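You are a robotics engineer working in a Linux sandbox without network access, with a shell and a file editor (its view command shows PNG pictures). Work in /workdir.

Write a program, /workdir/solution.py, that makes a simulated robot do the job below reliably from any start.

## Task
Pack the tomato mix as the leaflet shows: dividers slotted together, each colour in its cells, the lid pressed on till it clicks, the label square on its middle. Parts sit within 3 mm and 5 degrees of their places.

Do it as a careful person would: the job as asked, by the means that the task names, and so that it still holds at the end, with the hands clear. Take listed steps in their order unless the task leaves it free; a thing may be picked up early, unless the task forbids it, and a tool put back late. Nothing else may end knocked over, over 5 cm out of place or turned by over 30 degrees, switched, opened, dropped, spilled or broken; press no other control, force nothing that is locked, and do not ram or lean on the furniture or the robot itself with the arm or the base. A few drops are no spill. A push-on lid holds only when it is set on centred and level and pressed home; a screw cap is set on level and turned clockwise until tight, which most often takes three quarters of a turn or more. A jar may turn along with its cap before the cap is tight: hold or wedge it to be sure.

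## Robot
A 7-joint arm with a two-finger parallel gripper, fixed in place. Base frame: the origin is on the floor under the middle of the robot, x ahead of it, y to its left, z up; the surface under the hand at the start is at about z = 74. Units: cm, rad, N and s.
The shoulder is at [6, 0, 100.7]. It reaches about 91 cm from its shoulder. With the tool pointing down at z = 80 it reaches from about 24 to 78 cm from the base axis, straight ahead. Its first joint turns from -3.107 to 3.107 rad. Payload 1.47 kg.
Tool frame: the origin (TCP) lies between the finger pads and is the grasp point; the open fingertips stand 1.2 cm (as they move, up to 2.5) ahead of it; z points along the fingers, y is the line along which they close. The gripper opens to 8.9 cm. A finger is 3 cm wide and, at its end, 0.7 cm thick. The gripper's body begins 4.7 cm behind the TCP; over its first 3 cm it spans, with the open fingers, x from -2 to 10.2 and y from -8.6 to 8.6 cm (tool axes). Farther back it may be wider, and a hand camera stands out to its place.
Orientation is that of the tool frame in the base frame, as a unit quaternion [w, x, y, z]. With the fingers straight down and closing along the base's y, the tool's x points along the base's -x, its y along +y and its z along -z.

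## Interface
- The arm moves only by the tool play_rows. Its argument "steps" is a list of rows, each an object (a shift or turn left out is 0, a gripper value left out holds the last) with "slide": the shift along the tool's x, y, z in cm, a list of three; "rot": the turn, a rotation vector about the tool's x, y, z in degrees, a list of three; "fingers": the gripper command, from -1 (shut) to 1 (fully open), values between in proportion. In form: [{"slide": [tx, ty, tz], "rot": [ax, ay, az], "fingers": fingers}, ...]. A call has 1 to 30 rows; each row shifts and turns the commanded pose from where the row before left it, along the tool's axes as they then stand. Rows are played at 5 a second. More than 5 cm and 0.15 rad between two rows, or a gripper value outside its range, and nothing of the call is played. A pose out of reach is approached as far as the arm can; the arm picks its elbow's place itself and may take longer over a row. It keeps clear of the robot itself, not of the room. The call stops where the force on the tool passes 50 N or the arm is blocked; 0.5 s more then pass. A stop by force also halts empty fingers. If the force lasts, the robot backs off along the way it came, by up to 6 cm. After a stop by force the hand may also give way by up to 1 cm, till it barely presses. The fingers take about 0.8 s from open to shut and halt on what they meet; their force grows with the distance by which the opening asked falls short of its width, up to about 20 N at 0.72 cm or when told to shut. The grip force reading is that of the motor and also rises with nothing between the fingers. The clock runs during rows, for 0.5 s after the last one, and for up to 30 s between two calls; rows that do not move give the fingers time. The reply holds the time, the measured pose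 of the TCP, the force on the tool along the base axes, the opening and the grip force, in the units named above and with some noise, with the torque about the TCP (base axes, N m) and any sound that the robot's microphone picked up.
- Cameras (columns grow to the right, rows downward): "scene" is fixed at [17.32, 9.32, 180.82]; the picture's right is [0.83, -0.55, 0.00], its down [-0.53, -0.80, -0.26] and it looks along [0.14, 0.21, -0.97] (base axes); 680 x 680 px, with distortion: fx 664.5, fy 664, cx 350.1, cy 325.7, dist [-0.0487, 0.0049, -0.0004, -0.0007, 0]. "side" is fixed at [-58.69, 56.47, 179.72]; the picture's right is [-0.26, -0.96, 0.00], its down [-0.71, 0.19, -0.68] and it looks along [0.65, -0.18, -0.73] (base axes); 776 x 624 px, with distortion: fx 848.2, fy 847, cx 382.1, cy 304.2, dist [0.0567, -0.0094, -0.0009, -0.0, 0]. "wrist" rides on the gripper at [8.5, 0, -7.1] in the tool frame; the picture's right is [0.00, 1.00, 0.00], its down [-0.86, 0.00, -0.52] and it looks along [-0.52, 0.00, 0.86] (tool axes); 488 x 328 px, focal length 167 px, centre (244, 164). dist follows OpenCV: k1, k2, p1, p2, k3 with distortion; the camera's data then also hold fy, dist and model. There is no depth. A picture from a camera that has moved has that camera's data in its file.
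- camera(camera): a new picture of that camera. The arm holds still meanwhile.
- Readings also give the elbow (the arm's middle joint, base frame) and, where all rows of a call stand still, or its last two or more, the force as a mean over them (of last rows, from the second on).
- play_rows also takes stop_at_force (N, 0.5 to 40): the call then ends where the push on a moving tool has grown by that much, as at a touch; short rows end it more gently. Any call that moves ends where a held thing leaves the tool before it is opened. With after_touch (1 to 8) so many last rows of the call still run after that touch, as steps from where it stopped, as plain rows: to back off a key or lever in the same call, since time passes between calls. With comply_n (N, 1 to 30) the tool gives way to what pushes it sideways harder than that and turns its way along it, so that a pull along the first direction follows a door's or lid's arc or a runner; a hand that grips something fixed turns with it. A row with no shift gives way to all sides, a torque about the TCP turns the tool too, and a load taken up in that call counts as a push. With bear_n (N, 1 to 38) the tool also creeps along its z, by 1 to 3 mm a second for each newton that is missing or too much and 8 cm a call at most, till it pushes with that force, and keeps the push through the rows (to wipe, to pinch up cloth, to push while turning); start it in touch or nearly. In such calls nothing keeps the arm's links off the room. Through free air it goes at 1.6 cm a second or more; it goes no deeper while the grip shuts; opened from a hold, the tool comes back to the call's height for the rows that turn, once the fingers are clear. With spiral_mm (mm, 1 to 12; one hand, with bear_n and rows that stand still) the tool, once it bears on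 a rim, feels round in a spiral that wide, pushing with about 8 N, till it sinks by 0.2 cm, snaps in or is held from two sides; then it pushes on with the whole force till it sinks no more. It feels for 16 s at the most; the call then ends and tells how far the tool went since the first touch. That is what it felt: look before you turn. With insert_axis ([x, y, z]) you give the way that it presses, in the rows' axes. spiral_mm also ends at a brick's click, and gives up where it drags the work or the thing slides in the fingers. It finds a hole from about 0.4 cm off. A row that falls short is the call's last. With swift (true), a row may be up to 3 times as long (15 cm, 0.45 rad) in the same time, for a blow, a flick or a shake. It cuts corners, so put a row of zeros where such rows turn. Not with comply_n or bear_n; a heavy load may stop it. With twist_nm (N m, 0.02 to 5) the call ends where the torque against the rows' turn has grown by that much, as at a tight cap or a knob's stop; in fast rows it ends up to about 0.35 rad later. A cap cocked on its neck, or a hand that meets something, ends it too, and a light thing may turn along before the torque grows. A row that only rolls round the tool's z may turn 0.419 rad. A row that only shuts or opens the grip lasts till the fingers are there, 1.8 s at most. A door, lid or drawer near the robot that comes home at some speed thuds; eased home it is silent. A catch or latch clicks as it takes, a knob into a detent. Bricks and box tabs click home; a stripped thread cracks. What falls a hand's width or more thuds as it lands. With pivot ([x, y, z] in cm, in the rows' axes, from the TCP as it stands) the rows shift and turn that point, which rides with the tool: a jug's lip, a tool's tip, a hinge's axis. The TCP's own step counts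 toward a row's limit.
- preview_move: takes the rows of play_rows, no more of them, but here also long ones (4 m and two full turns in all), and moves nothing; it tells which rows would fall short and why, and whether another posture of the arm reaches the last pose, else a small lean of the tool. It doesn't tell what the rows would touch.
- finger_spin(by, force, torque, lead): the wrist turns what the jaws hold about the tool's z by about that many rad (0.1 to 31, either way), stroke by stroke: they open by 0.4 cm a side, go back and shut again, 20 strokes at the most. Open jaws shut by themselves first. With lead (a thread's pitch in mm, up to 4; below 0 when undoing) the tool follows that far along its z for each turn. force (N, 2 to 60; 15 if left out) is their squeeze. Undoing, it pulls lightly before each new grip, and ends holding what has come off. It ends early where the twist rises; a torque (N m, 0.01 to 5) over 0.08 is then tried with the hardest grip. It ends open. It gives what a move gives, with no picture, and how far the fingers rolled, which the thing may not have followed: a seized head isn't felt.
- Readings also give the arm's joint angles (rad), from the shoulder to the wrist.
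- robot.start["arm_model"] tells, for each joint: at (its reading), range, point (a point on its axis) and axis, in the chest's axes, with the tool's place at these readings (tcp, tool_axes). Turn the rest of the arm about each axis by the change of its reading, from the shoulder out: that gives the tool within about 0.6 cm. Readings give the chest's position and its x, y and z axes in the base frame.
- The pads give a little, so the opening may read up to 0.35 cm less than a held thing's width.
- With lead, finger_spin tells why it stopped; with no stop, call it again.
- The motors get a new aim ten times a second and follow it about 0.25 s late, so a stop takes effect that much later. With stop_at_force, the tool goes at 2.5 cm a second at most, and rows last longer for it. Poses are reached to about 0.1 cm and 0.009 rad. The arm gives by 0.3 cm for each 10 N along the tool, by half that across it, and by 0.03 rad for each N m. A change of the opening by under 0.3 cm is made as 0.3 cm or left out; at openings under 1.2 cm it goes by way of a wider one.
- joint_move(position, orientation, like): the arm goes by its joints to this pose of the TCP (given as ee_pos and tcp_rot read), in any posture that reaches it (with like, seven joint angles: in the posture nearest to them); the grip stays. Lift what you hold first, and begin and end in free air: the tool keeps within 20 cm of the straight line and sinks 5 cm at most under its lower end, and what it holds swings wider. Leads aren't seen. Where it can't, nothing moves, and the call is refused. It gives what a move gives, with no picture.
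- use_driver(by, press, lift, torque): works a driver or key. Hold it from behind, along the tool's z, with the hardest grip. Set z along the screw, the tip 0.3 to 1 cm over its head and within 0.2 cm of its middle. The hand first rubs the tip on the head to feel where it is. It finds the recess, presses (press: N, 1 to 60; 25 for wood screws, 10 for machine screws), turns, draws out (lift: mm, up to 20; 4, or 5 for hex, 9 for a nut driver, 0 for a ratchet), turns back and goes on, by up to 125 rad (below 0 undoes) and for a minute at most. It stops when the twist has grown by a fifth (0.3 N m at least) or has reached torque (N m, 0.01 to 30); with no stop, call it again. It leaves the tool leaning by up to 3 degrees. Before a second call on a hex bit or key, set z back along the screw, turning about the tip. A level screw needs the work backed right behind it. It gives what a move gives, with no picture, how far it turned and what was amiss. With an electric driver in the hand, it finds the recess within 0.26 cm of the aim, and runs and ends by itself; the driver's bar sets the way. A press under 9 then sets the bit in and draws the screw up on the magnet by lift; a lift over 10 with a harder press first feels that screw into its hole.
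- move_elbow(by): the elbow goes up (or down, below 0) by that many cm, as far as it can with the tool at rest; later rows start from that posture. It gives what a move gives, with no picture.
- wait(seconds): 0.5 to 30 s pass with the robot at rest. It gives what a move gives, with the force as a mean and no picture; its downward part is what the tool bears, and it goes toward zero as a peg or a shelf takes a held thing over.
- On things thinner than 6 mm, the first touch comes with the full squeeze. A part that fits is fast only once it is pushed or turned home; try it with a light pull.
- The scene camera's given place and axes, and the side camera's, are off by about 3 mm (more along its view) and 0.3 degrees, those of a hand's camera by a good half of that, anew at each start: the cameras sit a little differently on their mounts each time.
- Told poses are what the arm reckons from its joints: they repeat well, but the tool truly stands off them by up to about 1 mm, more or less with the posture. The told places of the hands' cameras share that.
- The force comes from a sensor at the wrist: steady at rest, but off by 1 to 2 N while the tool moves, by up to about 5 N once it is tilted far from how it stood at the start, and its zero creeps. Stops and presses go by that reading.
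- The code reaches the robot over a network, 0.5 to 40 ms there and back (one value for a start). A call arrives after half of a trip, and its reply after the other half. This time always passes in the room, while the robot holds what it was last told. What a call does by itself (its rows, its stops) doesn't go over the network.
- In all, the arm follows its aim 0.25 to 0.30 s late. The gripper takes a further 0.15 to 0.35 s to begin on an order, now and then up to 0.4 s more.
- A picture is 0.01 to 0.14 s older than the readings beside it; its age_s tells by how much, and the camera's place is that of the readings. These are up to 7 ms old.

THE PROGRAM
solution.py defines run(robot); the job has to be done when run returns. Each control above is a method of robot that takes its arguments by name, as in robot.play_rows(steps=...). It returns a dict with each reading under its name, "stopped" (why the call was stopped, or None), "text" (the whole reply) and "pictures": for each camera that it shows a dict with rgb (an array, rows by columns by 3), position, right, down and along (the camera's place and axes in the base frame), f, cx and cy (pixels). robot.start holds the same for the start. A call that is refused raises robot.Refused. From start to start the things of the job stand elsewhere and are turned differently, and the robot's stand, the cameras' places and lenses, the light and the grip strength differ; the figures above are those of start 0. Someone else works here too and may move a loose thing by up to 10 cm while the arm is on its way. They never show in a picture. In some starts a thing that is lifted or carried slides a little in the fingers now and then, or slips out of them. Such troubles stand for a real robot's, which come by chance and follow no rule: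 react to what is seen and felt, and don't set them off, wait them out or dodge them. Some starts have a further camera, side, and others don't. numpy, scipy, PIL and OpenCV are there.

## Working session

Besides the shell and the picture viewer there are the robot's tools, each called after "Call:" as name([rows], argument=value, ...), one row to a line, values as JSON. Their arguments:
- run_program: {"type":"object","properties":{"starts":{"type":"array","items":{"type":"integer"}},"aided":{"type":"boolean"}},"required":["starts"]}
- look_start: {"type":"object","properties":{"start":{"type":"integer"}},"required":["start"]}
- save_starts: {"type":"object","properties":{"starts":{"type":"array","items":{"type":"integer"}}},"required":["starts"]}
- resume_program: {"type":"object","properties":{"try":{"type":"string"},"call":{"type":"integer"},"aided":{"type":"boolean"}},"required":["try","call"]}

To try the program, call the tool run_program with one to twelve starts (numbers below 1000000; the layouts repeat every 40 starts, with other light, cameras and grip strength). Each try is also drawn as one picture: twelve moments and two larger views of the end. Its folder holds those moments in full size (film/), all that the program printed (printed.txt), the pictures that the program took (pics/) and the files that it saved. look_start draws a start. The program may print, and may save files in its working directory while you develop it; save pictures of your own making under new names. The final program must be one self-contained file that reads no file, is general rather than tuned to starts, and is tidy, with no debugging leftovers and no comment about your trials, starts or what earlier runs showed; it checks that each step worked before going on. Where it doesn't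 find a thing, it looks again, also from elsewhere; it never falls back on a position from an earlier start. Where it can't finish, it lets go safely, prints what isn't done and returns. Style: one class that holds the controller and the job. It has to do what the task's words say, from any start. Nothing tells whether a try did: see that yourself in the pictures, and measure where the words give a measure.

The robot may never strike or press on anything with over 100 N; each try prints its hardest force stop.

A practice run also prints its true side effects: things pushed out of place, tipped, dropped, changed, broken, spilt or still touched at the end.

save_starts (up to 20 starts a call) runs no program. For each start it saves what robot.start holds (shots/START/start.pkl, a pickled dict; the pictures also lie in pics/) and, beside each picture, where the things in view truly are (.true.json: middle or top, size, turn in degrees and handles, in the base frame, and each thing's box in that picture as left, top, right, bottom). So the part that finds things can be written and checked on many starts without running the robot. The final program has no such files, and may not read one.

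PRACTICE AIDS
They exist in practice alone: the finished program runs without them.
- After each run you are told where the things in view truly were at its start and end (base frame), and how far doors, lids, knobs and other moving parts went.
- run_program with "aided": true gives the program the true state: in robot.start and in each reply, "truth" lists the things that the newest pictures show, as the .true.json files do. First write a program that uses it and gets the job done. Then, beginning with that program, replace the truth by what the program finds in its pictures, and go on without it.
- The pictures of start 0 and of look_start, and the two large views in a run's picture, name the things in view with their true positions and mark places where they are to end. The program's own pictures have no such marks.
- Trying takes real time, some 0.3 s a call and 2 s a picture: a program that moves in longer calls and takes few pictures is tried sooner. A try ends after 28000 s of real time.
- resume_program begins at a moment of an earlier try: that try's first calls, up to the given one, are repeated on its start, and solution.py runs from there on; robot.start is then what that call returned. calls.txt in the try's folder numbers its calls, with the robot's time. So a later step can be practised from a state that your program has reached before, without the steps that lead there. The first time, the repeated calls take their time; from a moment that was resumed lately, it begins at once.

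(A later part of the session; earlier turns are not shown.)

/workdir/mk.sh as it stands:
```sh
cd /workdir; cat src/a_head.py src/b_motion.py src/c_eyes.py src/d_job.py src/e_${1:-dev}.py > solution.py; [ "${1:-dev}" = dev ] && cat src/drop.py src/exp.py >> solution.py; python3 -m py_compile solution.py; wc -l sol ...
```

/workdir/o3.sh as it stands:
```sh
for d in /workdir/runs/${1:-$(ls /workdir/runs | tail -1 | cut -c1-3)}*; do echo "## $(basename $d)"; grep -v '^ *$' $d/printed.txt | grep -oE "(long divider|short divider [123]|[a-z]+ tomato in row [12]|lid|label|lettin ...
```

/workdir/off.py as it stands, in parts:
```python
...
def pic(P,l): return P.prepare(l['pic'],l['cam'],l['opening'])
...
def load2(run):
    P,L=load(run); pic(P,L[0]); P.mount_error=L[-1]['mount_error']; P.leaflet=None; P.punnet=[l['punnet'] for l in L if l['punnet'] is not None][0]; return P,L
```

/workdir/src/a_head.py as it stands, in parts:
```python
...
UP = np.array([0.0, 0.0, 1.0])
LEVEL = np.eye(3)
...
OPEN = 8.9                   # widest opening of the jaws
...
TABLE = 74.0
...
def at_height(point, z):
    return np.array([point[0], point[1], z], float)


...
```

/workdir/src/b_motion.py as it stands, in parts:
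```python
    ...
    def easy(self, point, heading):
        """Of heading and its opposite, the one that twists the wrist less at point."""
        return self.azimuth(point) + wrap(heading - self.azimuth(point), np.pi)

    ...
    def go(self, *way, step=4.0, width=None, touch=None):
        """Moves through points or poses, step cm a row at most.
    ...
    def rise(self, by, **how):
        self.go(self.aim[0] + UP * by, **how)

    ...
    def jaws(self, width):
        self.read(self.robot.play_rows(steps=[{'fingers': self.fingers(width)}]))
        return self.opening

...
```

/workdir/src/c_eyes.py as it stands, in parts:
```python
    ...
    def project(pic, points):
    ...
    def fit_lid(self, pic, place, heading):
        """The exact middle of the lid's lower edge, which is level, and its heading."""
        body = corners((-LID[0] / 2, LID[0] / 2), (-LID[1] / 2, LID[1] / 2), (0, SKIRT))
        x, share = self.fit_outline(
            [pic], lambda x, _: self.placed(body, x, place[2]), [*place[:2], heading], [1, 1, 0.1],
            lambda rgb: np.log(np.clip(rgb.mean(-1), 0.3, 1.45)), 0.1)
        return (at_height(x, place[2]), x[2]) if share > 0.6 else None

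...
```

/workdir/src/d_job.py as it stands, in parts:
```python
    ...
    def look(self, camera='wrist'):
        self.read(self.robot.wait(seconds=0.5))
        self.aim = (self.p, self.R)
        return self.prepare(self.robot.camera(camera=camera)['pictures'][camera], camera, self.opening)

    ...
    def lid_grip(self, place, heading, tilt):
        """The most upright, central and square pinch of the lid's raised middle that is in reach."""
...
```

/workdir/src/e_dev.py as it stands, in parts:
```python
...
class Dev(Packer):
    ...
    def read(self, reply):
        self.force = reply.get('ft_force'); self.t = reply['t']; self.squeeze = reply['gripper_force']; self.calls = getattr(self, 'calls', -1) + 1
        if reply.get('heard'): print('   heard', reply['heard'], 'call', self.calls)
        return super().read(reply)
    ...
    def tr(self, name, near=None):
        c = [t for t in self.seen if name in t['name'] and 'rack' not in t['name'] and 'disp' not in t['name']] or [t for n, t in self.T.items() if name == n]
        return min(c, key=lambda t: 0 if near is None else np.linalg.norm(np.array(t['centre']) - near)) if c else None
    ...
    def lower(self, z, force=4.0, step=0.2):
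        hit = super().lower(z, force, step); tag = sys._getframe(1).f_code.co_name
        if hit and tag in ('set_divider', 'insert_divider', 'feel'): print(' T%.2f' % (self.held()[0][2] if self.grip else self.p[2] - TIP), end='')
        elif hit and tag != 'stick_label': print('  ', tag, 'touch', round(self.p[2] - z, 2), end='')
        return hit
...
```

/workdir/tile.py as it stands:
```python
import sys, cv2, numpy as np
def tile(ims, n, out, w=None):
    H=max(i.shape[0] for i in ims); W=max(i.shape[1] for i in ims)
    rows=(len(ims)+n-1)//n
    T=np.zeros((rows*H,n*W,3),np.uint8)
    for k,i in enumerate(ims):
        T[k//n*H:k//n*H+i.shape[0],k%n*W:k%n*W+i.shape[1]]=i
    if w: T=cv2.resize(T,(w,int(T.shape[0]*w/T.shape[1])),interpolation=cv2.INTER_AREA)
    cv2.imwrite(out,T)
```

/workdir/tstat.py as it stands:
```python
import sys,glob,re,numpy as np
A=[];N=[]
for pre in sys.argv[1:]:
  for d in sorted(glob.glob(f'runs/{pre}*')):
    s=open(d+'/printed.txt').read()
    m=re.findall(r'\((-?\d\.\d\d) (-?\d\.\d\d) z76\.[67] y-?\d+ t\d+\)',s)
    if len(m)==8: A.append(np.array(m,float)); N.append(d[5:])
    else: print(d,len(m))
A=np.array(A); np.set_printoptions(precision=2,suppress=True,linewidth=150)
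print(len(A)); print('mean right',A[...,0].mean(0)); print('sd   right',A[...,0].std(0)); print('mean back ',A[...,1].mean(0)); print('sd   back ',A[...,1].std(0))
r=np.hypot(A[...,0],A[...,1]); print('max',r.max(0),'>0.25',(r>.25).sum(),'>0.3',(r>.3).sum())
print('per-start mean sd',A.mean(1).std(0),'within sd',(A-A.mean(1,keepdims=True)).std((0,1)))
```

Call:
run_program(starts=[73,74,75,77,78,84,85,90,91,93], aided=true)

```text
start 73: the program ran to its end; ended at 460 s after 335 calls; force stops 0; side effects: none; picture: runs/071_start73/film.png
truly, at the start (base frame, cm): long divider middle [46.2, -29.5, 76.1], turned -94.0 degrees; short divider middle [34.3, -28.6, 76.1], turned -94.0 degrees; short divider middle [38.3, -28.9, 76.1], turned -94.0 degrees; short divider middle [42.2, -29.2, 76.1], turned -94.0 degrees; cocktail tomato middle [46.7, 22.4, 76.0], turned 173.0 degrees; cocktail tomato middle [61.0, 27.4, 76.0], turned -140.0 degrees; cocktail tomato middle [40.8, 30.0, 76.0], turned -93.0 degrees; cocktail tomato middle [53.4, 21.5, 76.0], turned -46.0 degrees; cocktail tomato middle [60.2, 20.6, 76.0], turned 1.0 degrees; cocktail tomato middle [47.5, 29.1, 76.0], turned 48.0 degrees; cocktail tomato middle [54.3, 28.2, 76.0], turned 95.0 degrees; cocktail tomato middle [39.9, 23.3, 76.0], turned 142.0 degrees; tomato label middle [42.5, 45.8, 81.0], turned -108.0 degrees; domed lid middle [65.6, -27.6, 75.0], turned -166.0 degrees; divider rack middle [40.2, -29.1, 74.7], turned -94.0 degrees; cell punnet middle [50.5, 2.5, 76.6], turned -90.0 degrees
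truly, at the end (base frame, cm): long divider middle [50.6, 2.4, 76.5], turned 90.0 degrees; short divider middle [50.6, 7.2, 76.5], turned 0.0 degrees; short divider middle [50.6, 2.4, 76.5], turned 0.0 degrees; short divider middle [50.6, -2.4, 76.5], turned 0.0 degrees; cocktail tomato middle [48.2, 9.5, 76.6], turned 143.0 degrees; cocktail tomato middle [53.1, -4.8, 76.6], turned -169.0 degrees; cocktail tomato middle [53.1, 9.5, 76.6], turned -137.0 degrees; cocktail tomato middle [48.2, -4.8, 76.6], turned -76.0 degrees; cocktail tomato middle [48.3, -0.1, 76.6], turned -21.0 degrees; cocktail tomato middle [53.1, 4.8, 76.6], turned 11.0 degrees; cocktail tomato middle [53.0, 0.0, 76.6], turned 68.0 degrees; cocktail tomato middle [48.4, 4.6, 76.6], turned 111.0 degrees; tomato label middle [50.7, 2.3, 80.0], turned -90.0 degrees; domed lid middle [50.6, 2.4, 79.0], turned -90.0 degrees; cell punnet middle [50.6, 2.4, 76.6], turned -90.0 degrees; pulp tray middle [50.5, 25.3, 74.7], turned -97.0 degrees
66 lean 0 w 6.8 True 3N o4.55   held corr 0.00 err [ 0.08  0.1  -0.  ] tilt 0   held corr 0.00 err [ 0.08 -0.04 -0.02] tilt 0 T77.96   heard snap call 277

   label skew 0 pitch 20 [ 1.4  0.6 -0.   1.8 -1.2  1.5  0.8] [-0.01  0.02  0.1 ] bent [0.08 0.09] true [0.1  0.45] punnet [0.06 0.05] true [ 0.1  -0.05] seen [0.13 0.08]  => label (0.10 0.10 z80.0 y0 t0) lid (0.00 0.00 z79.0 y0 t0)
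The tomato mix is packed.
t 460.0 calls 335 [0, 43, 67, 91, 115, 133, 151, 169, 187, 205, 223, 241, 259, 279]

start 74: the program ran to its end; ended at 472 s after 349 calls; force stops 0; side effects: none; picture: runs/071_start74/film.png
truly, at the start (base frame, cm): long divider middle [69.2, 14.3, 76.1], turned -47.0 degrees; short divider middle [60.4, 6.2, 76.1], turned -47.0 degrees; short divider middle [63.3, 8.9, 76.1], turned -47.0 degrees; short divider middle [66.3, 11.6, 76.1], turned -47.0 degrees; cocktail tomato middle [34.7, 44.6, 76.0], turned -123.0 degrees; cocktail tomato middle [36.6, 59.7, 76.0], turned -76.0 degrees; cocktail tomato middle [25.3, 42.7, 76.0], turned -29.0 degrees; cocktail tomato middle [38.5, 50.3, 76.0], turned 18.0 degrees; cocktail tomato middle [42.2, 55.9, 76.0], turned 65.0 degrees; cocktail tomato middle [29.1, 48.3, 76.0], turned 112.0 degrees; cocktail tomato middle [32.8, 54.0, 76.0], turned 159.0 degrees; cocktail tomato middle [31.0, 38.9, 76.0], turned -154.0 degrees; tomato label middle [16.6, 58.0, 81.0], turned -41.0 degrees; domed lid middle [87.8, 23.9, 75.0], turned 168.0 degrees; cell punnet middle [51.6, 34.0, 76.6], turned -45.0 degrees; pulp tray middle [33.8, 49.3, 74.7], turned -33.0 degrees
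truly, at the end (base frame, cm): long divider middle [51.7, 33.9, 76.5], turned -45.0 degrees; short divider middle [48.3, 37.4, 76.5], turned 45.0 degrees; short divider middle [51.7, 33.9, 76.5], turned 45.0 degrees; short divider middle [55.1, 30.5, 76.5], turned 45.0 degrees; cocktail tomato middle [45.0, 37.4, 76.6], turned -136.0 degrees; cocktail tomato middle [58.5, 30.4, 76.6], turned -101.0 degrees; cocktail tomato middle [48.2, 40.8, 76.6], turned -52.0 degrees; cocktail tomato middle [55.0, 27.1, 76.6], turned 9.0 degrees; cocktail tomato middle [51.6, 30.5, 76.6], turned 49.0 degrees; cocktail tomato middle [51.7, 37.3, 76.6], turned 90.0 degrees; cocktail tomato middle [55.1, 33.9, 76.6], turned 141.0 degrees; cocktail tomato middle [48.3, 33.9, 76.6], turned -172.0 degrees; tomato label middle [51.8, 33.9, 80.0], turned -45.0 degrees; domed lid middle [51.7, 33.9, 79.0], turned 135.0 degrees; cell punnet middle [51.7, 33.9, 76.6], turned -45.0 degrees; pulp tray middle [33.8, 49.3, 74.7], turned -33.0 degrees
7 lean 0 w 6.8 True 16N o5.19   held corr 0.00 err [ 0.03 -0.04  0.03] tilt 0   held corr 0.00 err [ 0.05  0.05 -0.03] tilt 0 T78.01   heard snap call 291

   label skew 0 pitch 20 [ 1.   0.2  0.8  2.5 -2.   1.   1. ] [-0.07 -0.01  0.1 ] bent [ 0.06 -0.01] true [0.03 0.47] punnet [0.07 0.  ] true [0.03 0.04] seen [0.15 0.08]  => label (0.07 0.07 z80.0 y0 t0) lid (0.00 0.00 z79.0 y0 t0)
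The tomato mix is packed.
t 472.0 calls 349 [0, 43, 67, 91, 115, 133, 151, 169, 187, 205, 223, 241, 259, 293]

start 75: the program ran to its end; ended at 460 s after 335 calls; force stops 0; side effects: none; picture: runs/071_start75/film.png
truly, at the start (base frame, cm): long divider middle [66.7, 11.1, 76.1], turned -66.0 degrees; short divider middle [55.8, 6.2, 76.1], turned -66.0 degrees; short divider middle [59.4, 7.8, 76.1], turned -66.0 degrees; short divider middle [63.1, 9.5, 76.1], turned -66.0 degrees; cocktail tomato middle [27.7, 45.8, 76.0], turned -133.0 degrees; cocktail tomato middle [32.1, 60.3, 76.0], turned -86.0 degrees; cocktail tomato middle [18.1, 45.5, 76.0], turned -39.0 degrees; cocktail tomato middle [32.4, 50.7, 76.0], turned 8.0 degrees; cocktail tomato middle [37.0, 55.7, 76.0], turned 55.0 degrees; cocktail tomato middle [22.7, 50.4, 76.0], turned 102.0 degrees; cocktail tomato middle [27.4, 55.4, 76.0], turned 149.0 degrees; cocktail tomato middle [23.0, 40.8, 76.0], turned -164.0 degrees; tomato label middle [14.2, 64.8, 81.0], turned -79.0 degrees; domed lid middle [73.2, 28.6, 75.0], turned -25.0 degrees; pulp tray middle [27.6, 50.6, 74.7], turned -43.0 degrees; cell punnet middle [44.5, 33.9, 76.6], turned -45.0 degrees
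truly, at the end (base frame, cm): long divider middle [44.6, 33.9, 76.5], turned -45.0 degrees; short divider middle [48.1, 30.5, 76.5], turned 45.0 degrees; short divider middle [41.2, 37.3, 76.5], turned 45.0 degrees; short divider middle [44.7, 33.9, 76.5], turned 45.0 degrees; cocktail tomato middle [37.9, 37.2, 76.6], turned -152.0 degrees; cocktail tomato middle [51.4, 30.6, 76.6], turned -104.0 degrees; cocktail tomato middle [41.2, 40.7, 76.6], turned -65.0 degrees; cocktail tomato middle [48.1, 27.1, 76.6], turned -10.0 degrees; cocktail tomato middle [44.7, 30.5, 76.6], turned 42.0 degrees; cocktail tomato middle [44.6, 37.3, 76.6], turned 80.0 degrees; cocktail tomato middle [48.0, 33.9, 76.6], turned 122.0 degrees; cocktail tomato middle [41.2, 33.9, 76.6], turned 175.0 degrees; tomato label middle [44.6, 33.7, 80.0], turned -45.0 degrees; domed lid middle [44.6, 33.9, 79.0], turned -45.0 degrees; cell punnet middle [44.6, 33.9, 76.6], turned -45.0 degrees; pulp tray middle [27.6, 50.6, 74.7], turned -43.0 degrees
lean 10 w 6.8 True 6N o4.65   held corr 0.00 err [-0.06 -0.    0.04] tilt 0   held corr 0.00 err [-0.03 -0.09  0.13] tilt 1 T78.04   heard snap call 277

   label skew 0 pitch 20 [ 1.4  1.   0.8  1.4 -1.7  1.9  0.7] [0.13 0.09 0.1 ] bent [-0.11 -0.02] true [-0.07  0.47] punnet [0.05 0.15] true [0.   0.11] seen [ 0.1  -0.06]  => label (0.14 -0.14 z80.0 y0 t0) lid (0.00 0.00 z79.0 y0 t0)
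The tomato mix is packed.
t 460.1 calls 335 [0, 43, 67, 91, 115, 133, 151, 169, 187, 205, 223, 241, 259, 279]

start 77: the program ran to its end; ended at 459 s after 337 calls; force stops 0; side effects: none; picture: runs/071_start77/film.png
truly, at the start (base frame, cm): long divider middle [42.5, -33.7, 76.1], turned -106.0 degrees; short divider middle [31.0, -30.3, 76.1], turned -106.0 degrees; short divider middle [34.8, -31.4, 76.1], turned -106.0 degrees; short divider middle [38.7, -32.5, 76.1], turned -106.0 degrees; cocktail tomato middle [47.7, 11.9, 76.0], turned -176.0 degrees; cocktail tomato middle [60.7, 19.7, 76.0], turned -129.0 degrees; cocktail tomato middle [40.4, 18.1, 76.0], turned -82.0 degrees; cocktail tomato middle [54.5, 12.4, 76.0], turned -35.0 degrees; cocktail tomato middle [61.2, 13.0, 76.0], turned 12.0 degrees; cocktail tomato middle [47.2, 18.7, 76.0], turned 59.0 degrees; cocktail tomato middle [53.9, 19.2, 76.0], turned 106.0 degrees; cocktail tomato middle [40.9, 11.4, 76.0], turned 153.0 degrees; tomato label middle [55.7, 31.3, 81.0], turned -56.0 degrees; domed lid middle [58.0, -36.9, 75.0], turned -96.0 degrees; cell punnet middle [45.5, -7.5, 76.6], turned -90.0 degrees; pulp tray middle [50.8, 15.5, 74.7], turned -86.0 degrees
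truly, at the end (base frame, cm): long divider middle [45.6, -7.5, 76.5], turned -90.0 degrees; short divider middle [45.6, -2.6, 76.5], turned 0.0 degrees; short divider middle [45.5, -7.5, 76.5], turned 0.0 degrees; short divider middle [45.6, -12.3, 76.5], turned 0.0 degrees; cocktail tomato middle [43.2, -0.3, 76.6], turned 173.0 degrees; cocktail tomato middle [47.9, -14.7, 76.6], turned -138.0 degrees; cocktail tomato middle [48.0, -0.3, 76.6], turned -104.0 degrees; cocktail tomato middle [43.2, -14.7, 76.6], turned -39.0 degrees; cocktail tomato middle [43.2, -10.0, 76.6], turned 0.0 degrees; cocktail tomato middle [47.9, -5.1, 76.6], turned 37.0 degrees; cocktail tomato middle [48.0, -9.9, 76.6], turned 82.0 degrees; cocktail tomato middle [43.2, -5.1, 76.6], turned 140.0 degrees; tomato label middle [45.7, -7.4, 80.0], turned -90.0 degrees; domed lid middle [45.6, -7.5, 79.0], turned -90.0 degrees; cell punnet middle [45.6, -7.5, 76.6], turned -90.0 degrees; pulp tray middle [50.8, 15.5, 74.7], turned -86.0 degrees
4 lean 0 w 6.8 True 5N o4.64   held corr 0.00 err [ 0.19 -0.01  0.06] tilt 0   held corr 0.00 err [0.22 0.   0.25] tilt 0 T78.29   heard snap call 277

   label skew 0 pitch 20 [ 0.5  0.4  0.   2.7 -0.1 -1.2 -1.6] [0.11 0.01 0.1 ] bent [-0.12  0.19] true [-0.17  0.52] punnet [0.   0.05] true [-0.07 -0.08] seen [-0.02  0.11]  => label (-0.10 0.10 z80.0 y0 t0) lid (0.00 0.00 z79.0 y0 t0)
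The tomato mix is packed.
t 459.2 calls 336 [0, 43, 67, 91, 115, 133, 151, 169, 187, 205, 223, 241, 259, 279]

start 78: the program ran to its end; ended at 463 s after 346 calls; force stops 0; side effects: none; picture: runs/071_start78/film.png
truly, at the start (base frame, cm): long divider middle [58.7, 22.3, 76.1], turned -72.0 degrees; short divider middle [47.3, 18.7, 76.1], turned -72.0 degrees; short divider middle [51.1, 19.9, 76.1], turned -72.0 degrees; short divider middle [54.9, 21.1, 76.1], turned -72.0 degrees; cocktail tomato middle [20.9, 60.1, 76.0], turned -131.0 degrees; cocktail tomato middle [24.8, 74.8, 76.0], turned -84.0 degrees; cocktail tomato middle [11.3, 59.4, 76.0], turned -37.0 degrees; cocktail tomato middle [25.4, 65.2, 76.0], turned 10.0 degrees; cocktail tomato middle [29.9, 70.3, 76.0], turned 57.0 degrees; cocktail tomato middle [15.8, 64.5, 76.0], turned 104.0 degrees; cocktail tomato middle [20.3, 69.7, 76.0], turned 151.0 degrees; cocktail tomato middle [16.4, 54.9, 76.0], turned -162.0 degrees; tomato label middle [13.0, 77.5, 81.0], turned -43.0 degrees; domed lid middle [66.9, 35.5, 75.0], turned -49.0 degrees; divider rack middle [53.0, 20.5, 74.7], turned -72.0 degrees; cell punnet middle [33.9, 44.6, 76.6], turned -45.0 degrees
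truly, at the end (base frame, cm): long divider middle [34.1, 44.6, 76.5], turned -45.0 degrees; short divider middle [30.7, 48.1, 76.5], turned -135.0 degrees; short divider middle [37.5, 41.2, 76.5], turned -135.0 degrees; short divider middle [34.1, 44.6, 76.5], turned -135.0 degrees; cocktail tomato middle [27.3, 48.0, 76.6], turned -166.0 degrees; cocktail tomato middle [40.8, 41.1, 76.6], turned -115.0 degrees; cocktail tomato middle [30.8, 51.5, 76.6], turned -76.0 degrees; cocktail tomato middle [37.5, 37.9, 76.6], turned -23.0 degrees; cocktail tomato middle [34.2, 41.2, 76.6], turned 32.0 degrees; cocktail tomato middle [34.1, 48.0, 76.6], turned 69.0 degrees; cocktail tomato middle [37.6, 44.6, 76.6], turned 116.0 degrees; cocktail tomato middle [30.8, 44.7, 76.6], turned 161.0 degrees; tomato label middle [34.0, 44.6, 80.0], turned -45.0 degrees; domed lid middle [34.1, 44.6, 79.0], turned 135.0 degrees; cell punnet middle [34.1, 44.6, 76.6], turned -45.0 degrees; pulp tray middle [20.6, 64.9, 74.7], turned -41.0 degrees
ean 0 w 6.8 True 5N o4.60   held corr 0.00 err [ 0.07  0.06 -0.  ] tilt 0   held corr 0.00 err [ 0.04 -0.09  0.03] tilt 0 T78.00   heard snap call 288

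   label skew 0 pitch 20 [ 1.4  0.7  0.4  1.7 -1.9  1.   0.7] [-0.01  0.08  0.1 ] bent [0.09 0.14] true [-0.02  0.46] punnet [0.   0.06] true [-0.1  -0.03] seen [0.01 0.01]  => label (-0.07 -0.07 z80.0 y0 t0) lid (0.00 0.00 z79.0 y0 t0)
The tomato mix is packed.
t 462.6 calls 346 [0, 43, 67, 91, 115, 133, 151, 169, 187, 205, 223, 241, 270, 290]

start 84: the program ran to its end; ended at 481 s after 351 calls; force stops 0; side effects: none; picture: runs/071_start84/film.png
truly, at the start (base frame, cm): long divider middle [46.7, 20.7, 76.1], turned -43.0 degrees; short divider middle [38.5, 11.9, 76.1], turned -43.0 degrees; short divider middle [41.2, 14.8, 76.1], turned -43.0 degrees; short divider middle [43.9, 17.8, 76.1], turned -43.0 degrees; cocktail tomato middle [13.4, 50.9, 76.0], turned -138.0 degrees; cocktail tomato middle [18.9, 65.1, 76.0], turned -91.0 degrees; cocktail tomato middle [3.8, 51.4, 76.0], turned -44.0 degrees; cocktail tomato middle [18.4, 55.5, 76.0], turned 3.0 degrees; cocktail tomato middle [23.5, 60.0, 76.0], turned 50.0 degrees; cocktail tomato middle [8.8, 55.9, 76.0], turned 97.0 degrees; cocktail tomato middle [13.9, 60.5, 76.0], turned 144.0 degrees; cocktail tomato middle [8.4, 46.3, 76.0], turned -169.0 degrees; tomato label middle [6.8, 78.1, 81.0], turned -66.0 degrees; domed lid middle [68.9, 30.4, 75.0], turned 19.0 degrees; pulp tray middle [13.6, 55.7, 74.7], turned -48.0 degrees; cell punnet middle [30.4, 41.0, 76.6], turned -45.0 degrees
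truly, at the end (base frame, cm): long divider middle [30.3, 41.2, 76.5], turned 135.0 degrees; short divider middle [26.9, 44.7, 76.5], turned 44.0 degrees; short divider middle [30.3, 41.2, 76.5], turned 44.0 degrees; short divider middle [33.8, 37.8, 76.5], turned 45.0 degrees; cocktail tomato middle [23.6, 44.7, 76.6], turned -168.0 degrees; cocktail tomato middle [37.1, 37.7, 76.6], turned -128.0 degrees; cocktail tomato middle [27.1, 48.0, 76.6], turned -96.0 degrees; cocktail tomato middle [33.7, 34.4, 76.6], turned -24.0 degrees; cocktail tomato middle [30.3, 37.7, 76.6], turned 19.0 degrees; cocktail tomato middle [30.4, 44.6, 76.6], turned 51.0 degrees; cocktail tomato middle [33.7, 41.2, 76.6], turned 109.0 degrees; cocktail tomato middle [26.8, 41.3, 76.6], turned 154.0 degrees; tomato label middle [30.4, 41.1, 80.0], turned -43.0 degrees; domed lid middle [30.4, 41.2, 79.0], turned 135.0 degrees; cell punnet middle [30.4, 41.2, 76.6], turned -45.0 degrees; pulp tray middle [13.6, 55.7, 74.7], turned -48.0 degrees
lean 0 w 6.8 True 6N o4.60   held corr 0.00 err [0.1  0.05 0.03] tilt 0   held corr 0.00 err [-0.01  0.01  0.02] tilt 0 T77.96   heard snap call 291

   label skew 10 pitch 15 [ 1.5  1.1  0.8  1.2 -2.1  1.6  0.5] [-0.05  0.02  0.1 ] bent [-0.02  0.03] true [-0.    0.45] punnet [0.07 0.03] true [ 0.07 -0.04] seen [0.05 0.03]  => label (0.07 -0.07 z80.0 y2 t0) lid (0.00 0.00 z79.0 y0 t0)
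The tomato mix is packed.
t 480.6 calls 350 [0, 43, 67, 91, 118, 136, 154, 172, 201, 219, 237, 255, 273, 293]

start 85: the program ran to its end; ended at 524 s after 364 calls; force stops 0; side effects: none; picture: runs/071_start85/film.png
truly, at the start (base frame, cm): long divider middle [50.5, 16.7, 76.1], turned -64.0 degrees; short divider middle [39.7, 11.4, 76.1], turned -64.0 degrees; short divider middle [43.3, 13.2, 76.1], turned -64.0 degrees; short divider middle [46.9, 14.9, 76.1], turned -64.0 degrees; cocktail tomato middle [22.9, 53.0, 76.0], turned -145.0 degrees; cocktail tomato middle [30.1, 66.4, 76.0], turned -98.0 degrees; cocktail tomato middle [13.4, 54.7, 76.0], turned -51.0 degrees; cocktail tomato middle [28.4, 56.9, 76.0], turned -4.0 degrees; cocktail tomato middle [34.0, 60.8, 76.0], turned 43.0 degrees; cocktail tomato middle [19.0, 58.6, 76.0], turned 90.0 degrees; cocktail tomato middle [24.6, 62.5, 76.0], turned 137.0 degrees; cocktail tomato middle [17.3, 49.1, 76.0], turned -176.0 degrees; tomato label middle [0.0, 61.7, 81.0], turned -56.0 degrees; domed lid middle [63.1, 29.9, 75.0], turned -35.0 degrees; cell punnet middle [33.9, 37.5, 76.6], turned -45.0 degrees; divider rack middle [45.1, 14.1, 74.7], turned -64.0 degrees
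truly, at the end (base frame, cm): long divider middle [33.9, 37.7, 76.5], turned 135.0 degrees; short divider middle [37.4, 34.3, 76.5], turned 45.0 degrees; short divider middle [34.0, 37.7, 76.5], turned 45.0 degrees; short divider middle [30.5, 41.1, 76.5], turned 45.0 degrees; cocktail tomato middle [27.3, 41.1, 76.6], turned -170.0 degrees; cocktail tomato middle [40.7, 34.3, 76.6], turned -126.0 degrees; cocktail tomato middle [30.6, 44.5, 76.6], turned -92.0 degrees; cocktail tomato middle [37.4, 30.9, 76.6], turned -31.0 degrees; cocktail tomato middle [34.0, 34.3, 76.6], turned 21.0 degrees; cocktail tomato middle [34.0, 41.0, 76.6], turned 54.0 degrees; cocktail tomato middle [37.3, 37.7, 76.6], turned 113.0 degrees; cocktail tomato middle [30.6, 37.7, 76.6], turned 156.0 degrees; tomato label middle [34.0, 37.6, 80.0], turned -45.0 degrees; domed lid middle [34.0, 37.7, 79.0], turned 135.0 degrees; cell punnet middle [34.0, 37.7, 76.6], turned -45.0 degrees; pulp tray middle [23.7, 57.8, 74.7], turned -55.0 degrees
4 lean 0 w 6.8 True 2N o4.55   held corr 0.00 err [-0.15  0.09 -0.01] tilt 0   held corr 0.00 err [-0.03  0.02  0.02] tilt 0 T78.15   heard snap call 306

   label skew 0 pitch 20 [ 1.3  1.   1.2  1.8 -1.9  2.   0.7] [-0.11 -0.04  0.1 ] bent [ 0.17 -0.02] true [0.26 0.43] punnet [0.06 0.12] true [0.12 0.01] seen [0.08 0.05]  => label (0.07 -0.07 z80.0 y0 t0) lid (0.00 0.00 z79.0 y0 t0)
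The tomato mix is packed.
t 524.4 calls 364 [0, 43, 67, 91, 115, 133, 151, 169, 187, 205, 223, 241, 259, 308]

start 90: the program ran to its end; ended at 463 s after 335 calls; force stops 0; side effects: none; picture: runs/071_start90/film.png
truly, at the start (base frame, cm): long divider middle [58.4, 9.6, 76.1], turned -52.0 degrees; short divider middle [48.9, 2.2, 76.1], turned -52.0 degrees; short divider middle [52.1, 4.7, 76.1], turned -52.0 degrees; short divider middle [55.2, 7.1, 76.1], turned -52.0 degrees; cocktail tomato middle [17.7, 44.0, 76.0], turned -135.0 degrees; cocktail tomato middle [22.6, 58.4, 76.0], turned -88.0 degrees; cocktail tomato middle [8.1, 44.0, 76.0], turned -41.0 degrees; cocktail tomato middle [22.5, 48.8, 76.0], turned 6.0 degrees; cocktail tomato middle [27.4, 53.6, 76.0], turned 53.0 degrees; cocktail tomato middle [12.9, 48.8, 76.0], turned 100.0 degrees; cocktail tomato middle [17.7, 53.6, 76.0], turned 147.0 degrees; cocktail tomato middle [12.9, 39.2, 76.0], turned -166.0 degrees; tomato label middle [19.5, 69.2, 81.0], turned -18.0 degrees; domed lid middle [68.0, 23.9, 75.0], turned -74.0 degrees; divider rack middle [53.7, 5.9, 74.7], turned -52.0 degrees; cell punnet middle [37.5, 33.9, 76.6], turned -45.0 degrees
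truly, at the end (base frame, cm): long divider middle [37.5, 34.2, 76.5], turned 135.0 degrees; short divider middle [40.9, 30.7, 76.5], turned 45.0 degrees; short divider middle [37.5, 34.1, 76.5], turned 45.0 degrees; short divider middle [34.0, 37.6, 76.5], turned 45.0 degrees; cocktail tomato middle [30.7, 37.6, 76.6], turned -173.0 degrees; cocktail tomato middle [44.2, 30.8, 76.6], turned -117.0 degrees; cocktail tomato middle [34.0, 40.9, 76.6], turned -84.0 degrees; cocktail tomato middle [40.9, 27.4, 76.6], turned -25.0 degrees; cocktail tomato middle [37.5, 30.7, 76.6], turned 30.0 degrees; cocktail tomato middle [37.5, 37.6, 76.6], turned 63.0 degrees; cocktail tomato middle [40.9, 34.1, 76.6], turned 120.0 degrees; cocktail tomato middle [34.1, 34.2, 76.6], turned 153.0 degrees; tomato label middle [37.4, 34.1, 80.1], turned -44.0 degrees; domed lid middle [37.5, 34.1, 79.0], turned -45.0 degrees; cell punnet middle [37.5, 34.1, 76.6], turned -45.0 degrees; pulp tray middle [17.7, 48.8, 74.7], turned -45.0 degrees
lean 0 w 6.8 True 5N o4.61   held corr 0.00 err [-0.06 -0.02  0.06] tilt 0   held corr 0.00 err [-0.01  0.08  0.05] tilt 1 T78.06   heard snap call 277

   label skew 0 pitch 20 [ 1.5  0.6 -0.   2.3  0.3 -1.  -1.6] [0.   0.09 0.1 ] bent [-0.05  0.08] true [-0.08  0.51] punnet [0.07 0.05] true [0.13 0.01] seen [ 0.04 -0.03]  => label (-0.07 -0.07 z80.1 y1 t0) lid (0.00 0.00 z79.0 y0 t0)
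The tomato mix is packed.
t 462.9 calls 335 [0, 43, 67, 91, 115, 133, 151, 169, 187, 205, 223, 241, 259, 279]

start 91: the program ran to its end; ended at 475 s after 337 calls; force stops 0; side effects: none; picture: runs/071_start91/film.png
truly, at the start (base frame, cm): long divider middle [51.8, 14.5, 76.1], turned -58.0 degrees; short divider middle [41.6, 8.2, 76.1], turned -58.0 degrees; short divider middle [45.0, 10.3, 76.1], turned -58.0 degrees; short divider middle [48.4, 12.4, 76.1], turned -58.0 degrees; cocktail tomato middle [15.1, 52.9, 76.0], turned -123.0 degrees; cocktail tomato middle [16.7, 68.0, 76.0], turned -76.0 degrees; cocktail tomato middle [5.7, 50.8, 76.0], turned -29.0 degrees; cocktail tomato middle [18.8, 58.6, 76.0], turned 18.0 degrees; cocktail tomato middle [22.5, 64.3, 76.0], turned 65.0 degrees; cocktail tomato middle [9.4, 56.5, 76.0], turned 112.0 degrees; cocktail tomato middle [13.1, 62.3, 76.0], turned 159.0 degrees; cocktail tomato middle [11.5, 47.1, 76.0], turned -154.0 degrees; tomato label middle [-1.6, 65.6, 81.0], turned -17.0 degrees; domed lid middle [67.0, 30.3, 75.0], turned -164.0 degrees; divider rack middle [46.7, 11.3, 74.7], turned -58.0 degrees; cell punnet middle [30.4, 41.0, 76.6], turned -45.0 degrees
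truly, at the end (base frame, cm): long divider middle [30.5, 41.0, 76.5], turned 135.0 degrees; short divider middle [34.0, 37.7, 76.5], turned 45.0 degrees; short divider middle [30.6, 41.0, 76.5], turned 45.0 degrees; short divider middle [27.1, 44.5, 76.5], turned 45.0 degrees; cocktail tomato middle [23.7, 44.5, 76.6], turned -159.0 degrees; cocktail tomato middle [37.4, 37.7, 76.6], turned -109.0 degrees; cocktail tomato middle [27.2, 47.8, 76.6], turned -70.0 degrees; cocktail tomato middle [34.0, 34.4, 76.6], turned -16.0 degrees; cocktail tomato middle [30.7, 37.7, 76.6], turned 39.0 degrees; cocktail tomato middle [30.7, 44.4, 76.6], turned 75.0 degrees; cocktail tomato middle [34.1, 41.1, 76.6], turned 113.0 degrees; cocktail tomato middle [27.2, 41.0, 76.6], turned 166.0 degrees; tomato label middle [30.5, 41.1, 80.0], turned -45.0 degrees; domed lid middle [30.5, 41.1, 79.0], turned -45.0 degrees; cell punnet middle [30.5, 41.1, 76.6], turned -45.0 degrees; pulp tray middle [14.1, 57.6, 74.7], turned -33.0 degrees
 lean 0 w 6.8 True 3N o4.55   held corr 0.00 err [0.05 0.05 0.1 ] tilt 0   held corr 0.00 err [0.15 0.05 0.09] tilt 0 T78.03   heard snap call 277

   label skew 0 pitch 20 [ 1.4  0.8  0.8  2.2  0.8 -1.4 -2.2] [ 0.05 -0.02  0.1 ] bent [-0.13  0.01] true [-0.13  0.48] punnet [-0.06  0.03] true [-0.07  0.12] seen [-0.01  0.06]  => label (0.00 0.00 z80.0 y0 t0) lid (0.00 0.00 z79.0 y0 t0)
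The tomato mix is packed.
t 474.7 calls 336 [0, 43, 67, 91, 115, 133, 151, 169, 187, 205, 223, 241, 259, 279]

start 93: the program ran to its end; ended at 474 s after 337 calls; force stops 0; side effects: none; picture: runs/071_start93/film.png
truly, at the start (base frame, cm): long divider middle [43.3, -24.5, 76.1], turned -109.0 degrees; short divider middle [32.0, -20.6, 76.1], turned -109.0 degrees; short divider middle [35.8, -21.9, 76.1], turned -109.0 degrees; short divider middle [39.6, -23.2, 76.1], turned -109.0 degrees; cocktail tomato middle [45.3, 22.3, 76.0], turned 178.0 degrees; cocktail tomato middle [59.1, 28.5, 76.0], turned -135.0 degrees; cocktail tomato middle [38.8, 29.3, 76.0], turned -88.0 degrees; cocktail tomato middle [52.1, 22.0, 76.0], turned -41.0 degrees; cocktail tomato middle [58.9, 21.7, 76.0], turned 6.0 degrees; cocktail tomato middle [45.6, 29.0, 76.0], turned 53.0 degrees; cocktail tomato middle [52.4, 28.8, 76.0], turned 100.0 degrees; cocktail tomato middle [38.5, 22.5, 76.0], turned 147.0 degrees; tomato label middle [51.0, 42.2, 81.0], turned -62.0 degrees; domed lid middle [60.5, -12.0, 75.0], turned 71.0 degrees; pulp tray middle [48.8, 25.5, 74.7], turned -92.0 degrees; cell punnet middle [45.5, 2.5, 76.6], turned -90.0 degrees
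truly, at the end (base frame, cm): long divider middle [45.7, 2.4, 76.5], turned 90.0 degrees; short divider middle [45.7, -2.5, 76.5], turned 0.0 degrees; short divider middle [45.7, 2.4, 76.5], turned 0.0 degrees; short divider middle [45.7, 7.2, 76.5], turned 0.0 degrees; cocktail tomato middle [43.4, 9.7, 76.6], turned 140.0 degrees; cocktail tomato middle [48.0, -4.7, 76.6], turned -165.0 degrees; cocktail tomato middle [48.0, 9.6, 76.6], turned -133.0 degrees; cocktail tomato middle [43.2, -4.7, 76.6], turned -76.0 degrees; cocktail tomato middle [43.3, 0.1, 76.6], turned -16.0 degrees; cocktail tomato middle [48.1, 4.8, 76.6], turned 15.0 degrees; cocktail tomato middle [48.1, 0.0, 76.6], turned 75.0 degrees; cocktail tomato middle [43.4, 4.9, 76.6], turned 104.0 degrees; tomato label middle [45.6, 2.3, 80.0], turned -90.0 degrees; domed lid middle [45.7, 2.4, 79.0], turned 90.0 degrees; cell punnet middle [45.7, 2.4, 76.6], turned -90.0 degrees; pulp tray middle [48.8, 25.5, 74.7], turned -92.0 degrees
lean 0 w 6.8 True 6N o4.59   held corr 0.00 err [ 0.36 -0.07  0.06] tilt 0   held corr 0.00 err [ 0.32 -0.02  0.03] tilt 0 T78.06   heard snap call 277

   label skew 0 pitch 20 [ 1.1  0.5 -0.   2.5  0.6 -1.1 -1.7] [-0.17  0.07  0.1 ] bent [0.03 0.11] true [0.06 0.41] punnet [0.07 0.04] true [ 0.16 -0.09] seen [ 0.11 -0.03]  => label (0.10 -0.10 z80.0 y0 t0) lid (0.00 0.00 z79.0 y0 t0)
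The tomato mix is packed.
t 473.5 calls 336 [0, 43, 67, 91, 115, 133, 151, 169, 187, 205, 223, 241, 259, 279]
```

```bash
cd /workdir; sh o3.sh 071 | cut -c1-260; grep -ho "NUDGE[^g]*g[^ ]* f[^ ]*" runs/071*/printed.txt | cut -c1-110; python3 tstat.py 071 070 | tail -6; python3 - <<'E'
from off import *
ims=[]
for r in ('071_start90','071_start91'):
    P,L=load2(r)
    for l in L[-2:]:
        im=l['pic']['rgb']; uv=P.project(pic(P,l),at_height(l['punnet'],80))[0].astype(int)
        ims.append(cv2.resize(im[max(0,uv[1]-45):uv[1]+45,uv[0]-45:uv[0]+45],(360,360),interpolation=cv2.INTER_CUBIC))
    t=[t for t in L[-1]['truth'] if t['name']=='tomato label'][0]; print(r,t)
cv2.imwrite('v/a.png',np.hstack(ims)[...,::-1])
E
```

```text
## 071_start73
=> label (0.10 0.10 z80.0 y0 t0) lid (0.00 0.00 z79.0 y0 t0) packed 
## 071_start74
=> label (0.07 0.07 z80.0 y0 t0) lid (0.00 0.00 z79.0 y0 t0) packed 
## 071_start75
=> label (0.14 -0.14 z80.0 y0 t0) lid (0.00 0.00 z79.0 y0 t0) packed 
## 071_start77
=> label (-0.10 0.10 z80.0 y0 t0) lid (0.00 0.00 z79.0 y0 t0) packed 
## 071_start78
=> label (-0.07 -0.07 z80.0 y0 t0) lid (0.00 0.00 z79.0 y0 t0) packed 
## 071_start84
=> label (0.07 -0.07 z80.0 y2 t0) lid (0.00 0.00 z79.0 y0 t0) packed 
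## 071_start85
lid: it slipped out of the fingers @267 => label (0.07 -0.07 z80.0 y0 t0) lid (0.00 0.00 z79.0 y0 t0) packed 
## 071_start90
=> label (-0.07 -0.07 z80.1 y1 t0) lid (0.00 0.00 z79.0 y0 t0) packed 
## 071_start91
=> label (0.00 0.00 z80.0 y0 t0) lid (0.00 0.00 z79.0 y0 t0) packed 
## 071_start93
=> label (0.10 -0.10 z80.0 y0 t0) lid (0.00 0.00 z79.0 y0 t0) packed 
NUDGE seen [ 0.05 -0.26] true (0.12 -0.18   centre_tomato touch 0.22 g0.4 f0.9
NUDGE seen [-0.15 -0.15] true (-0.12 0.01   centre_tomato touch 0.12 g0.5 f1.0
mean right [-0.01 -0.01  0.01 -0.03 -0.    0.03  0.01  0.01]
sd   right [0.06 0.09 0.09 0.05 0.1  0.09 0.07 0.1 ]
mean back  [ 0.05  0.04 -0.01 -0.01  0.02  0.05  0.01 -0.02]
sd   back  [0.06 0.1  0.06 0.08 0.08 0.06 0.06 0.08]
max [0.18 0.23 0.18 0.19 0.22 0.3  0.16 0.22] >0.25 1 >0.3 0
per-start mean sd [0.06 0.05] within sd [0.06 0.06]
071_start90 {'name': 'tomato label', 'centre': [37.4, 34.1, 80.1], 'size': [6.0, 4.2, 0.0], 'yaw': -44.0, 'tilt': 0, 'foot_top_z': [80.0, 80.1]}
071_start91 {'name': 'tomato label', 'centre': [30.5, 41.1, 80.0], 'size': [6.0, 4.2, 0.0], 'yaw': -45.0, 'tilt': 0, 'foot_top_z': [80.0, 80.1]}
```

View /workdir/v/a.png

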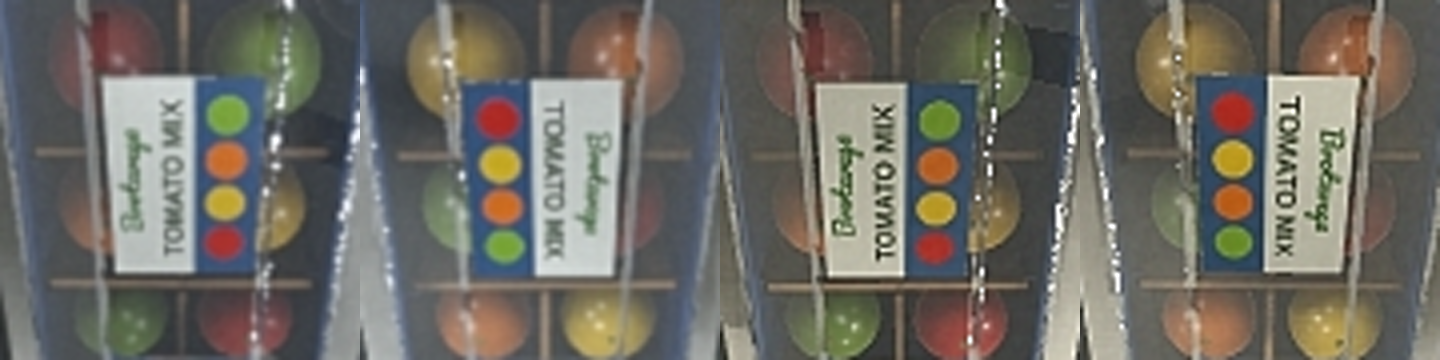

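```bash
cd /workdir; python3 - <<'E'
import glob,re
from collections import defaultdict
ok=[];bad=[]
for d in sorted(glob.glob('runs/0[4-7]*')):
    try: s=open(d+'/printed.txt').read()
    except: continue
    for m in re.finditer(r'lid r (\d+) lean (\d+) w ([\d.]+) (?:True|False)(?: (\d+)N o([\d.]+))?(.{0,30})',s):
        r,lean,w,N,o,rest=m.groups()
        if 'DROP' in rest: continue
        e=(d[5:],int(r),int(lean),w,N and int(N),o and float(o))
        (bad if 'lid:' in rest else ok).append(e+((rest[5:24],) if 'lid:' in rest else ()))
print(len(ok),len(bad))
for b in bad: print(*b)
import numpy as np
t=[e for e in ok if e[4] is not None and e[5]<5]; print('ok on table: N',np.bincount([e[4] for e in t]),'o',np.percentile([e[5] for e in t],[0,10,50,90,100]))
E
grep -n "gentle\|4.45" src_bak*/d_job.py | cut -c1-170 | head
```

```text
106 10
047_start19 55 0 6.8 10 4.53 it slipped out of t
047_start33 66 0 6.8 None None the fingers missed 
057_start31 84 30 6.8 None None the fingers missed 
064_start96 69 0 6.8 25 4.49 it slipped out of t
065_start60 81 30 6.8 None None the fingers missed 
070_start103 71 0 6.8 None None nch touch 0.67lid: 
070_start103 75 20 7.6 6 4.88 it slipped out of t
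070_start103 74 10 7.6 10 4.83 it slipped out of t
070_start103 73 10 6.8 10 4.56 it slipped out of t
071_start85 64 0 6.8 9 4.51 it slipped out of t
ok on table: N [ 0  0  1  3  6 21 35  2  1  2  3] o [4.53 4.56 4.63 4.68 4.93]
src_bak2/d_job.py:276:        squeeze = 4.45 if width < 7 else 4.7
src_bak3/d_job.py:275:        squeeze = 4.45 if width < 7 else 4.7
src_bak4/d_job.py:494:        squeeze = 4.45 if width < 7 else 4.7
src_bak5/d_job.py:493:        squeeze = 4.45 if width < 7 else 4.7
```

Call:
save_starts(starts=[85])

```text
shots/85: start.pkl, pics/000_scene.true.json, pics/000_wrist.true.json, pics/000_side.true.json
```

```bash
cd /workdir; sed -n 259,268p runs/071_start85/calls.txt | tr '\n' ';'; cat > src/exp.py <<'E'
RESUME = ("071_start85", 262)
def experiment(j):
    def st(n): print(' %s o%.2f g%.0f fz%.0f' % (n, j.opening, j.squeeze, j.force[2]), end=';')
    for squeeze in (4.45, 4.45, 4.45, 4.9, 4.9, 4.0, 4.0):
        pic = j.look(); t = j.tr('domed lid')
        found = j.fit_lid(pic, at_height(t['centre'], TABLE), np.radians(t['yaw'])); place, heading = found[0], j.easy(*found)
        view = j.aim
        p, R, width, _ = j.lid_grip(place, heading, LEVEL)
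        j.go((p + UP * 3.5, R), width=width); j.jaws(width); j.lower(p[2], step=.5); st('down')
        j.jaws(squeeze); st('shut %.2f' % squeeze)
        for k in range(2): j.read(j.robot.wait(seconds=.5)); st('w')
        try:
            j.rise(1.5, step=1.0); st('up'); j.rise(1.5, step=1.0); st('up'); j.look(); t = j.tr('domed lid'); print(t['centre'], t['size'], t['tilt'], end='')
            j.lower(p[2], step=.5)
        except RuntimeError as e: print(e, end='')
        j.jaws(width); j.rise(4); j.go(view, width=OPEN); print()
E
sh mk.sh
```

```text
259 355.1 s camera;260 360.2 s play_rows;261 361.2 s wait;262 361.3 s camera;263 362.7 s play_rows;264 363.5 s play_rows;265 365.6 s play_rows;266 367.5 s play_rows;267 369.2 s play_rows;268 370.7 s play_rows;1815 solution.py
```

Call:
resume_program(try="071_start85", call=262, aided=true)

```text
start 85: the program ran to its end; ended at 490 s after 113 calls; force stops 0; side effects: none; picture: runs/073_start85/film.png
truly, at the start (base frame, cm): long divider middle [50.5, 16.7, 76.1], turned -64.0 degrees; short divider middle [39.7, 11.4, 76.1], turned -64.0 degrees; short divider middle [43.3, 13.2, 76.1], turned -64.0 degrees; short divider middle [46.9, 14.9, 76.1], turned -64.0 degrees; cocktail tomato middle [22.9, 53.0, 76.0], turned -145.0 degrees; cocktail tomato middle [30.1, 66.4, 76.0], turned -98.0 degrees; cocktail tomato middle [13.4, 54.7, 76.0], turned -51.0 degrees; cocktail tomato middle [28.4, 56.9, 76.0], turned -4.0 degrees; cocktail tomato middle [34.0, 60.8, 76.0], turned 43.0 degrees; cocktail tomato middle [19.0, 58.6, 76.0], turned 90.0 degrees; cocktail tomato middle [24.6, 62.5, 76.0], turned 137.0 degrees; cocktail tomato middle [17.3, 49.1, 76.0], turned -176.0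 degrees; tomato label middle [0.0, 61.7, 81.0], turned -56.0 degrees; domed lid middle [63.1, 29.9, 75.0], turned -35.0 degrees; cell punnet middle [33.9, 37.5, 76.6], turned -45.0 degrees; divider rack middle [45.1, 14.1, 74.7], turned -64.0 degrees
truly, at the end (base frame, cm): long divider middle [33.9, 37.7, 76.5], turned 135.0 degrees; short divider middle [37.4, 34.3, 76.5], turned 45.0 degrees; short divider middle [33.9, 37.7, 76.5], turned 45.0 degrees; short divider middle [30.5, 41.1, 76.5], turned 45.0 degrees; cocktail tomato middle [27.2, 41.1, 76.6], turned -170.0 degrees; cocktail tomato middle [40.7, 34.3, 76.6], turned -126.0 degrees; cocktail tomato middle [30.5, 44.5, 76.6], turned -92.0 degrees; cocktail tomato middle [37.3, 31.0, 76.6], turned -31.0 degrees; cocktail tomato middle [33.9, 34.3, 76.6], turned 21.0 degrees; cocktail tomato middle [34.0, 41.1, 76.6], turned 54.0 degrees; cocktail tomato middle [37.3, 37.7, 76.6], turned 113.0 degrees; cocktail tomato middle [30.6, 37.7, 76.6], turned 156.0 degrees; tomato label middle [0.0, 61.7, 81.0], turned -56.0 degrees; domed lid middle [63.5, 30.3, 75.0], turned -35.0 degrees; leaflet middle [66.4, 58.1, 87.3], turned -45.0 degrees; divider rack middle [45.0, 14.0, 74.7], turned -64.0 degrees
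1; w o4.96 g2 fz1; w o4.96 g2 fz1; up o4.96 g1 fz-0; up o4.96 g1 fz-0;[63.3, 30.1, 78.0] [20.5, 10.8, 2.1] 0
   lid r 65 lean 0 w 6.8 True down o6.77 g0 fz-0; shut 4.00 o4.40 g14 fz3; w o4.40 g15 fz3; w o4.40 g15 fz3; up o4.37 g15 fz-0; up o4.37 g14 fz-0;[63.4, 30.1, 77.9] [20.5, 10.8, 2.1] 0
   lid r 65 lean 0 w 6.8 True down o6.81 g0 fz0; shut 4.00 o4.37 g16 fz3; w o4.37 g15 fz3; w o4.37 g15 fz3; up o4.37 g16 fz-0; up o4.37 g15 fz-0;[63.4, 30.3, 77.9] [20.5, 10.8, 2.1] 0
t 490.1 calls 375 []
```

```bash
cd /workdir; grep -v '^ *$' runs/073_start85/printed.txt | sed 's/ *lid r .* True//' | cut -c1-220
```

```text
 down o6.81 g0 fz0; shut 4.45 o4.59 g6 fz2; w o4.59 g6 fz3; w o4.59 g6 fz3; up o4.55 g6 fz-0; up o4.55 g6 fz-0;[63.1, 30.0, 78.0] [20.5, 10.8, 2.1] 0
 down o6.81 g0 fz0; shut 4.45 o4.59 g6 fz2; w o4.59 g6 fz3; w o4.59 g6 fz3; up o4.55 g6 fz0; up o4.55 g6 fz-0;[63.2, 30.0, 78.0] [20.5, 10.8, 2.1] 0
 down o6.77 g0 fz0; shut 4.45 o4.55 g6 fz3; w o4.55 g7 fz3; w o4.55 g6 fz2; up o4.62 g5 fz-0; up o4.62 g4 fz-0;[63.3, 30.0, 78.0] [20.5, 10.8, 2.1] 0
 down o6.81 g0 fz0; shut 4.90 o4.96 g2 fz2; w o4.96 g1 fz2; w o4.96 g2 fz1; up o4.96 g2 fz-0; up o4.96 g1 fz-0;[63.3, 30.1, 77.9] [20.5, 10.8, 2.1] 0
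 down o6.81 g0 fz-0; shut 4.90 o5.00 g2 fz1; w o4.96 g2 fz1; w o4.96 g2 fz1; up o4.96 g1 fz-0; up o4.96 g1 fz-0;[63.3, 30.1, 78.0] [20.5, 10.8, 2.1] 0
 down o6.77 g0 fz-0; shut 4.00 o4.40 g14 fz3; w o4.40 g15 fz3; w o4.40 g15 fz3; up o4.37 g15 fz-0; up o4.37 g14 fz-0;[63.4, 30.1, 77.9] [20.5, 10.8, 2.1] 0
 down o6.81 g0 fz0; shut 4.00 o4.37 g16 fz3; w o4.37 g15 fz3; w o4.37 g15 fz3; up o4.37 g16 fz-0; up o4.37 g15 fz-0;[63.4, 30.3, 77.9] [20.5, 10.8, 2.1] 0
t 490.1 calls 375 []
```

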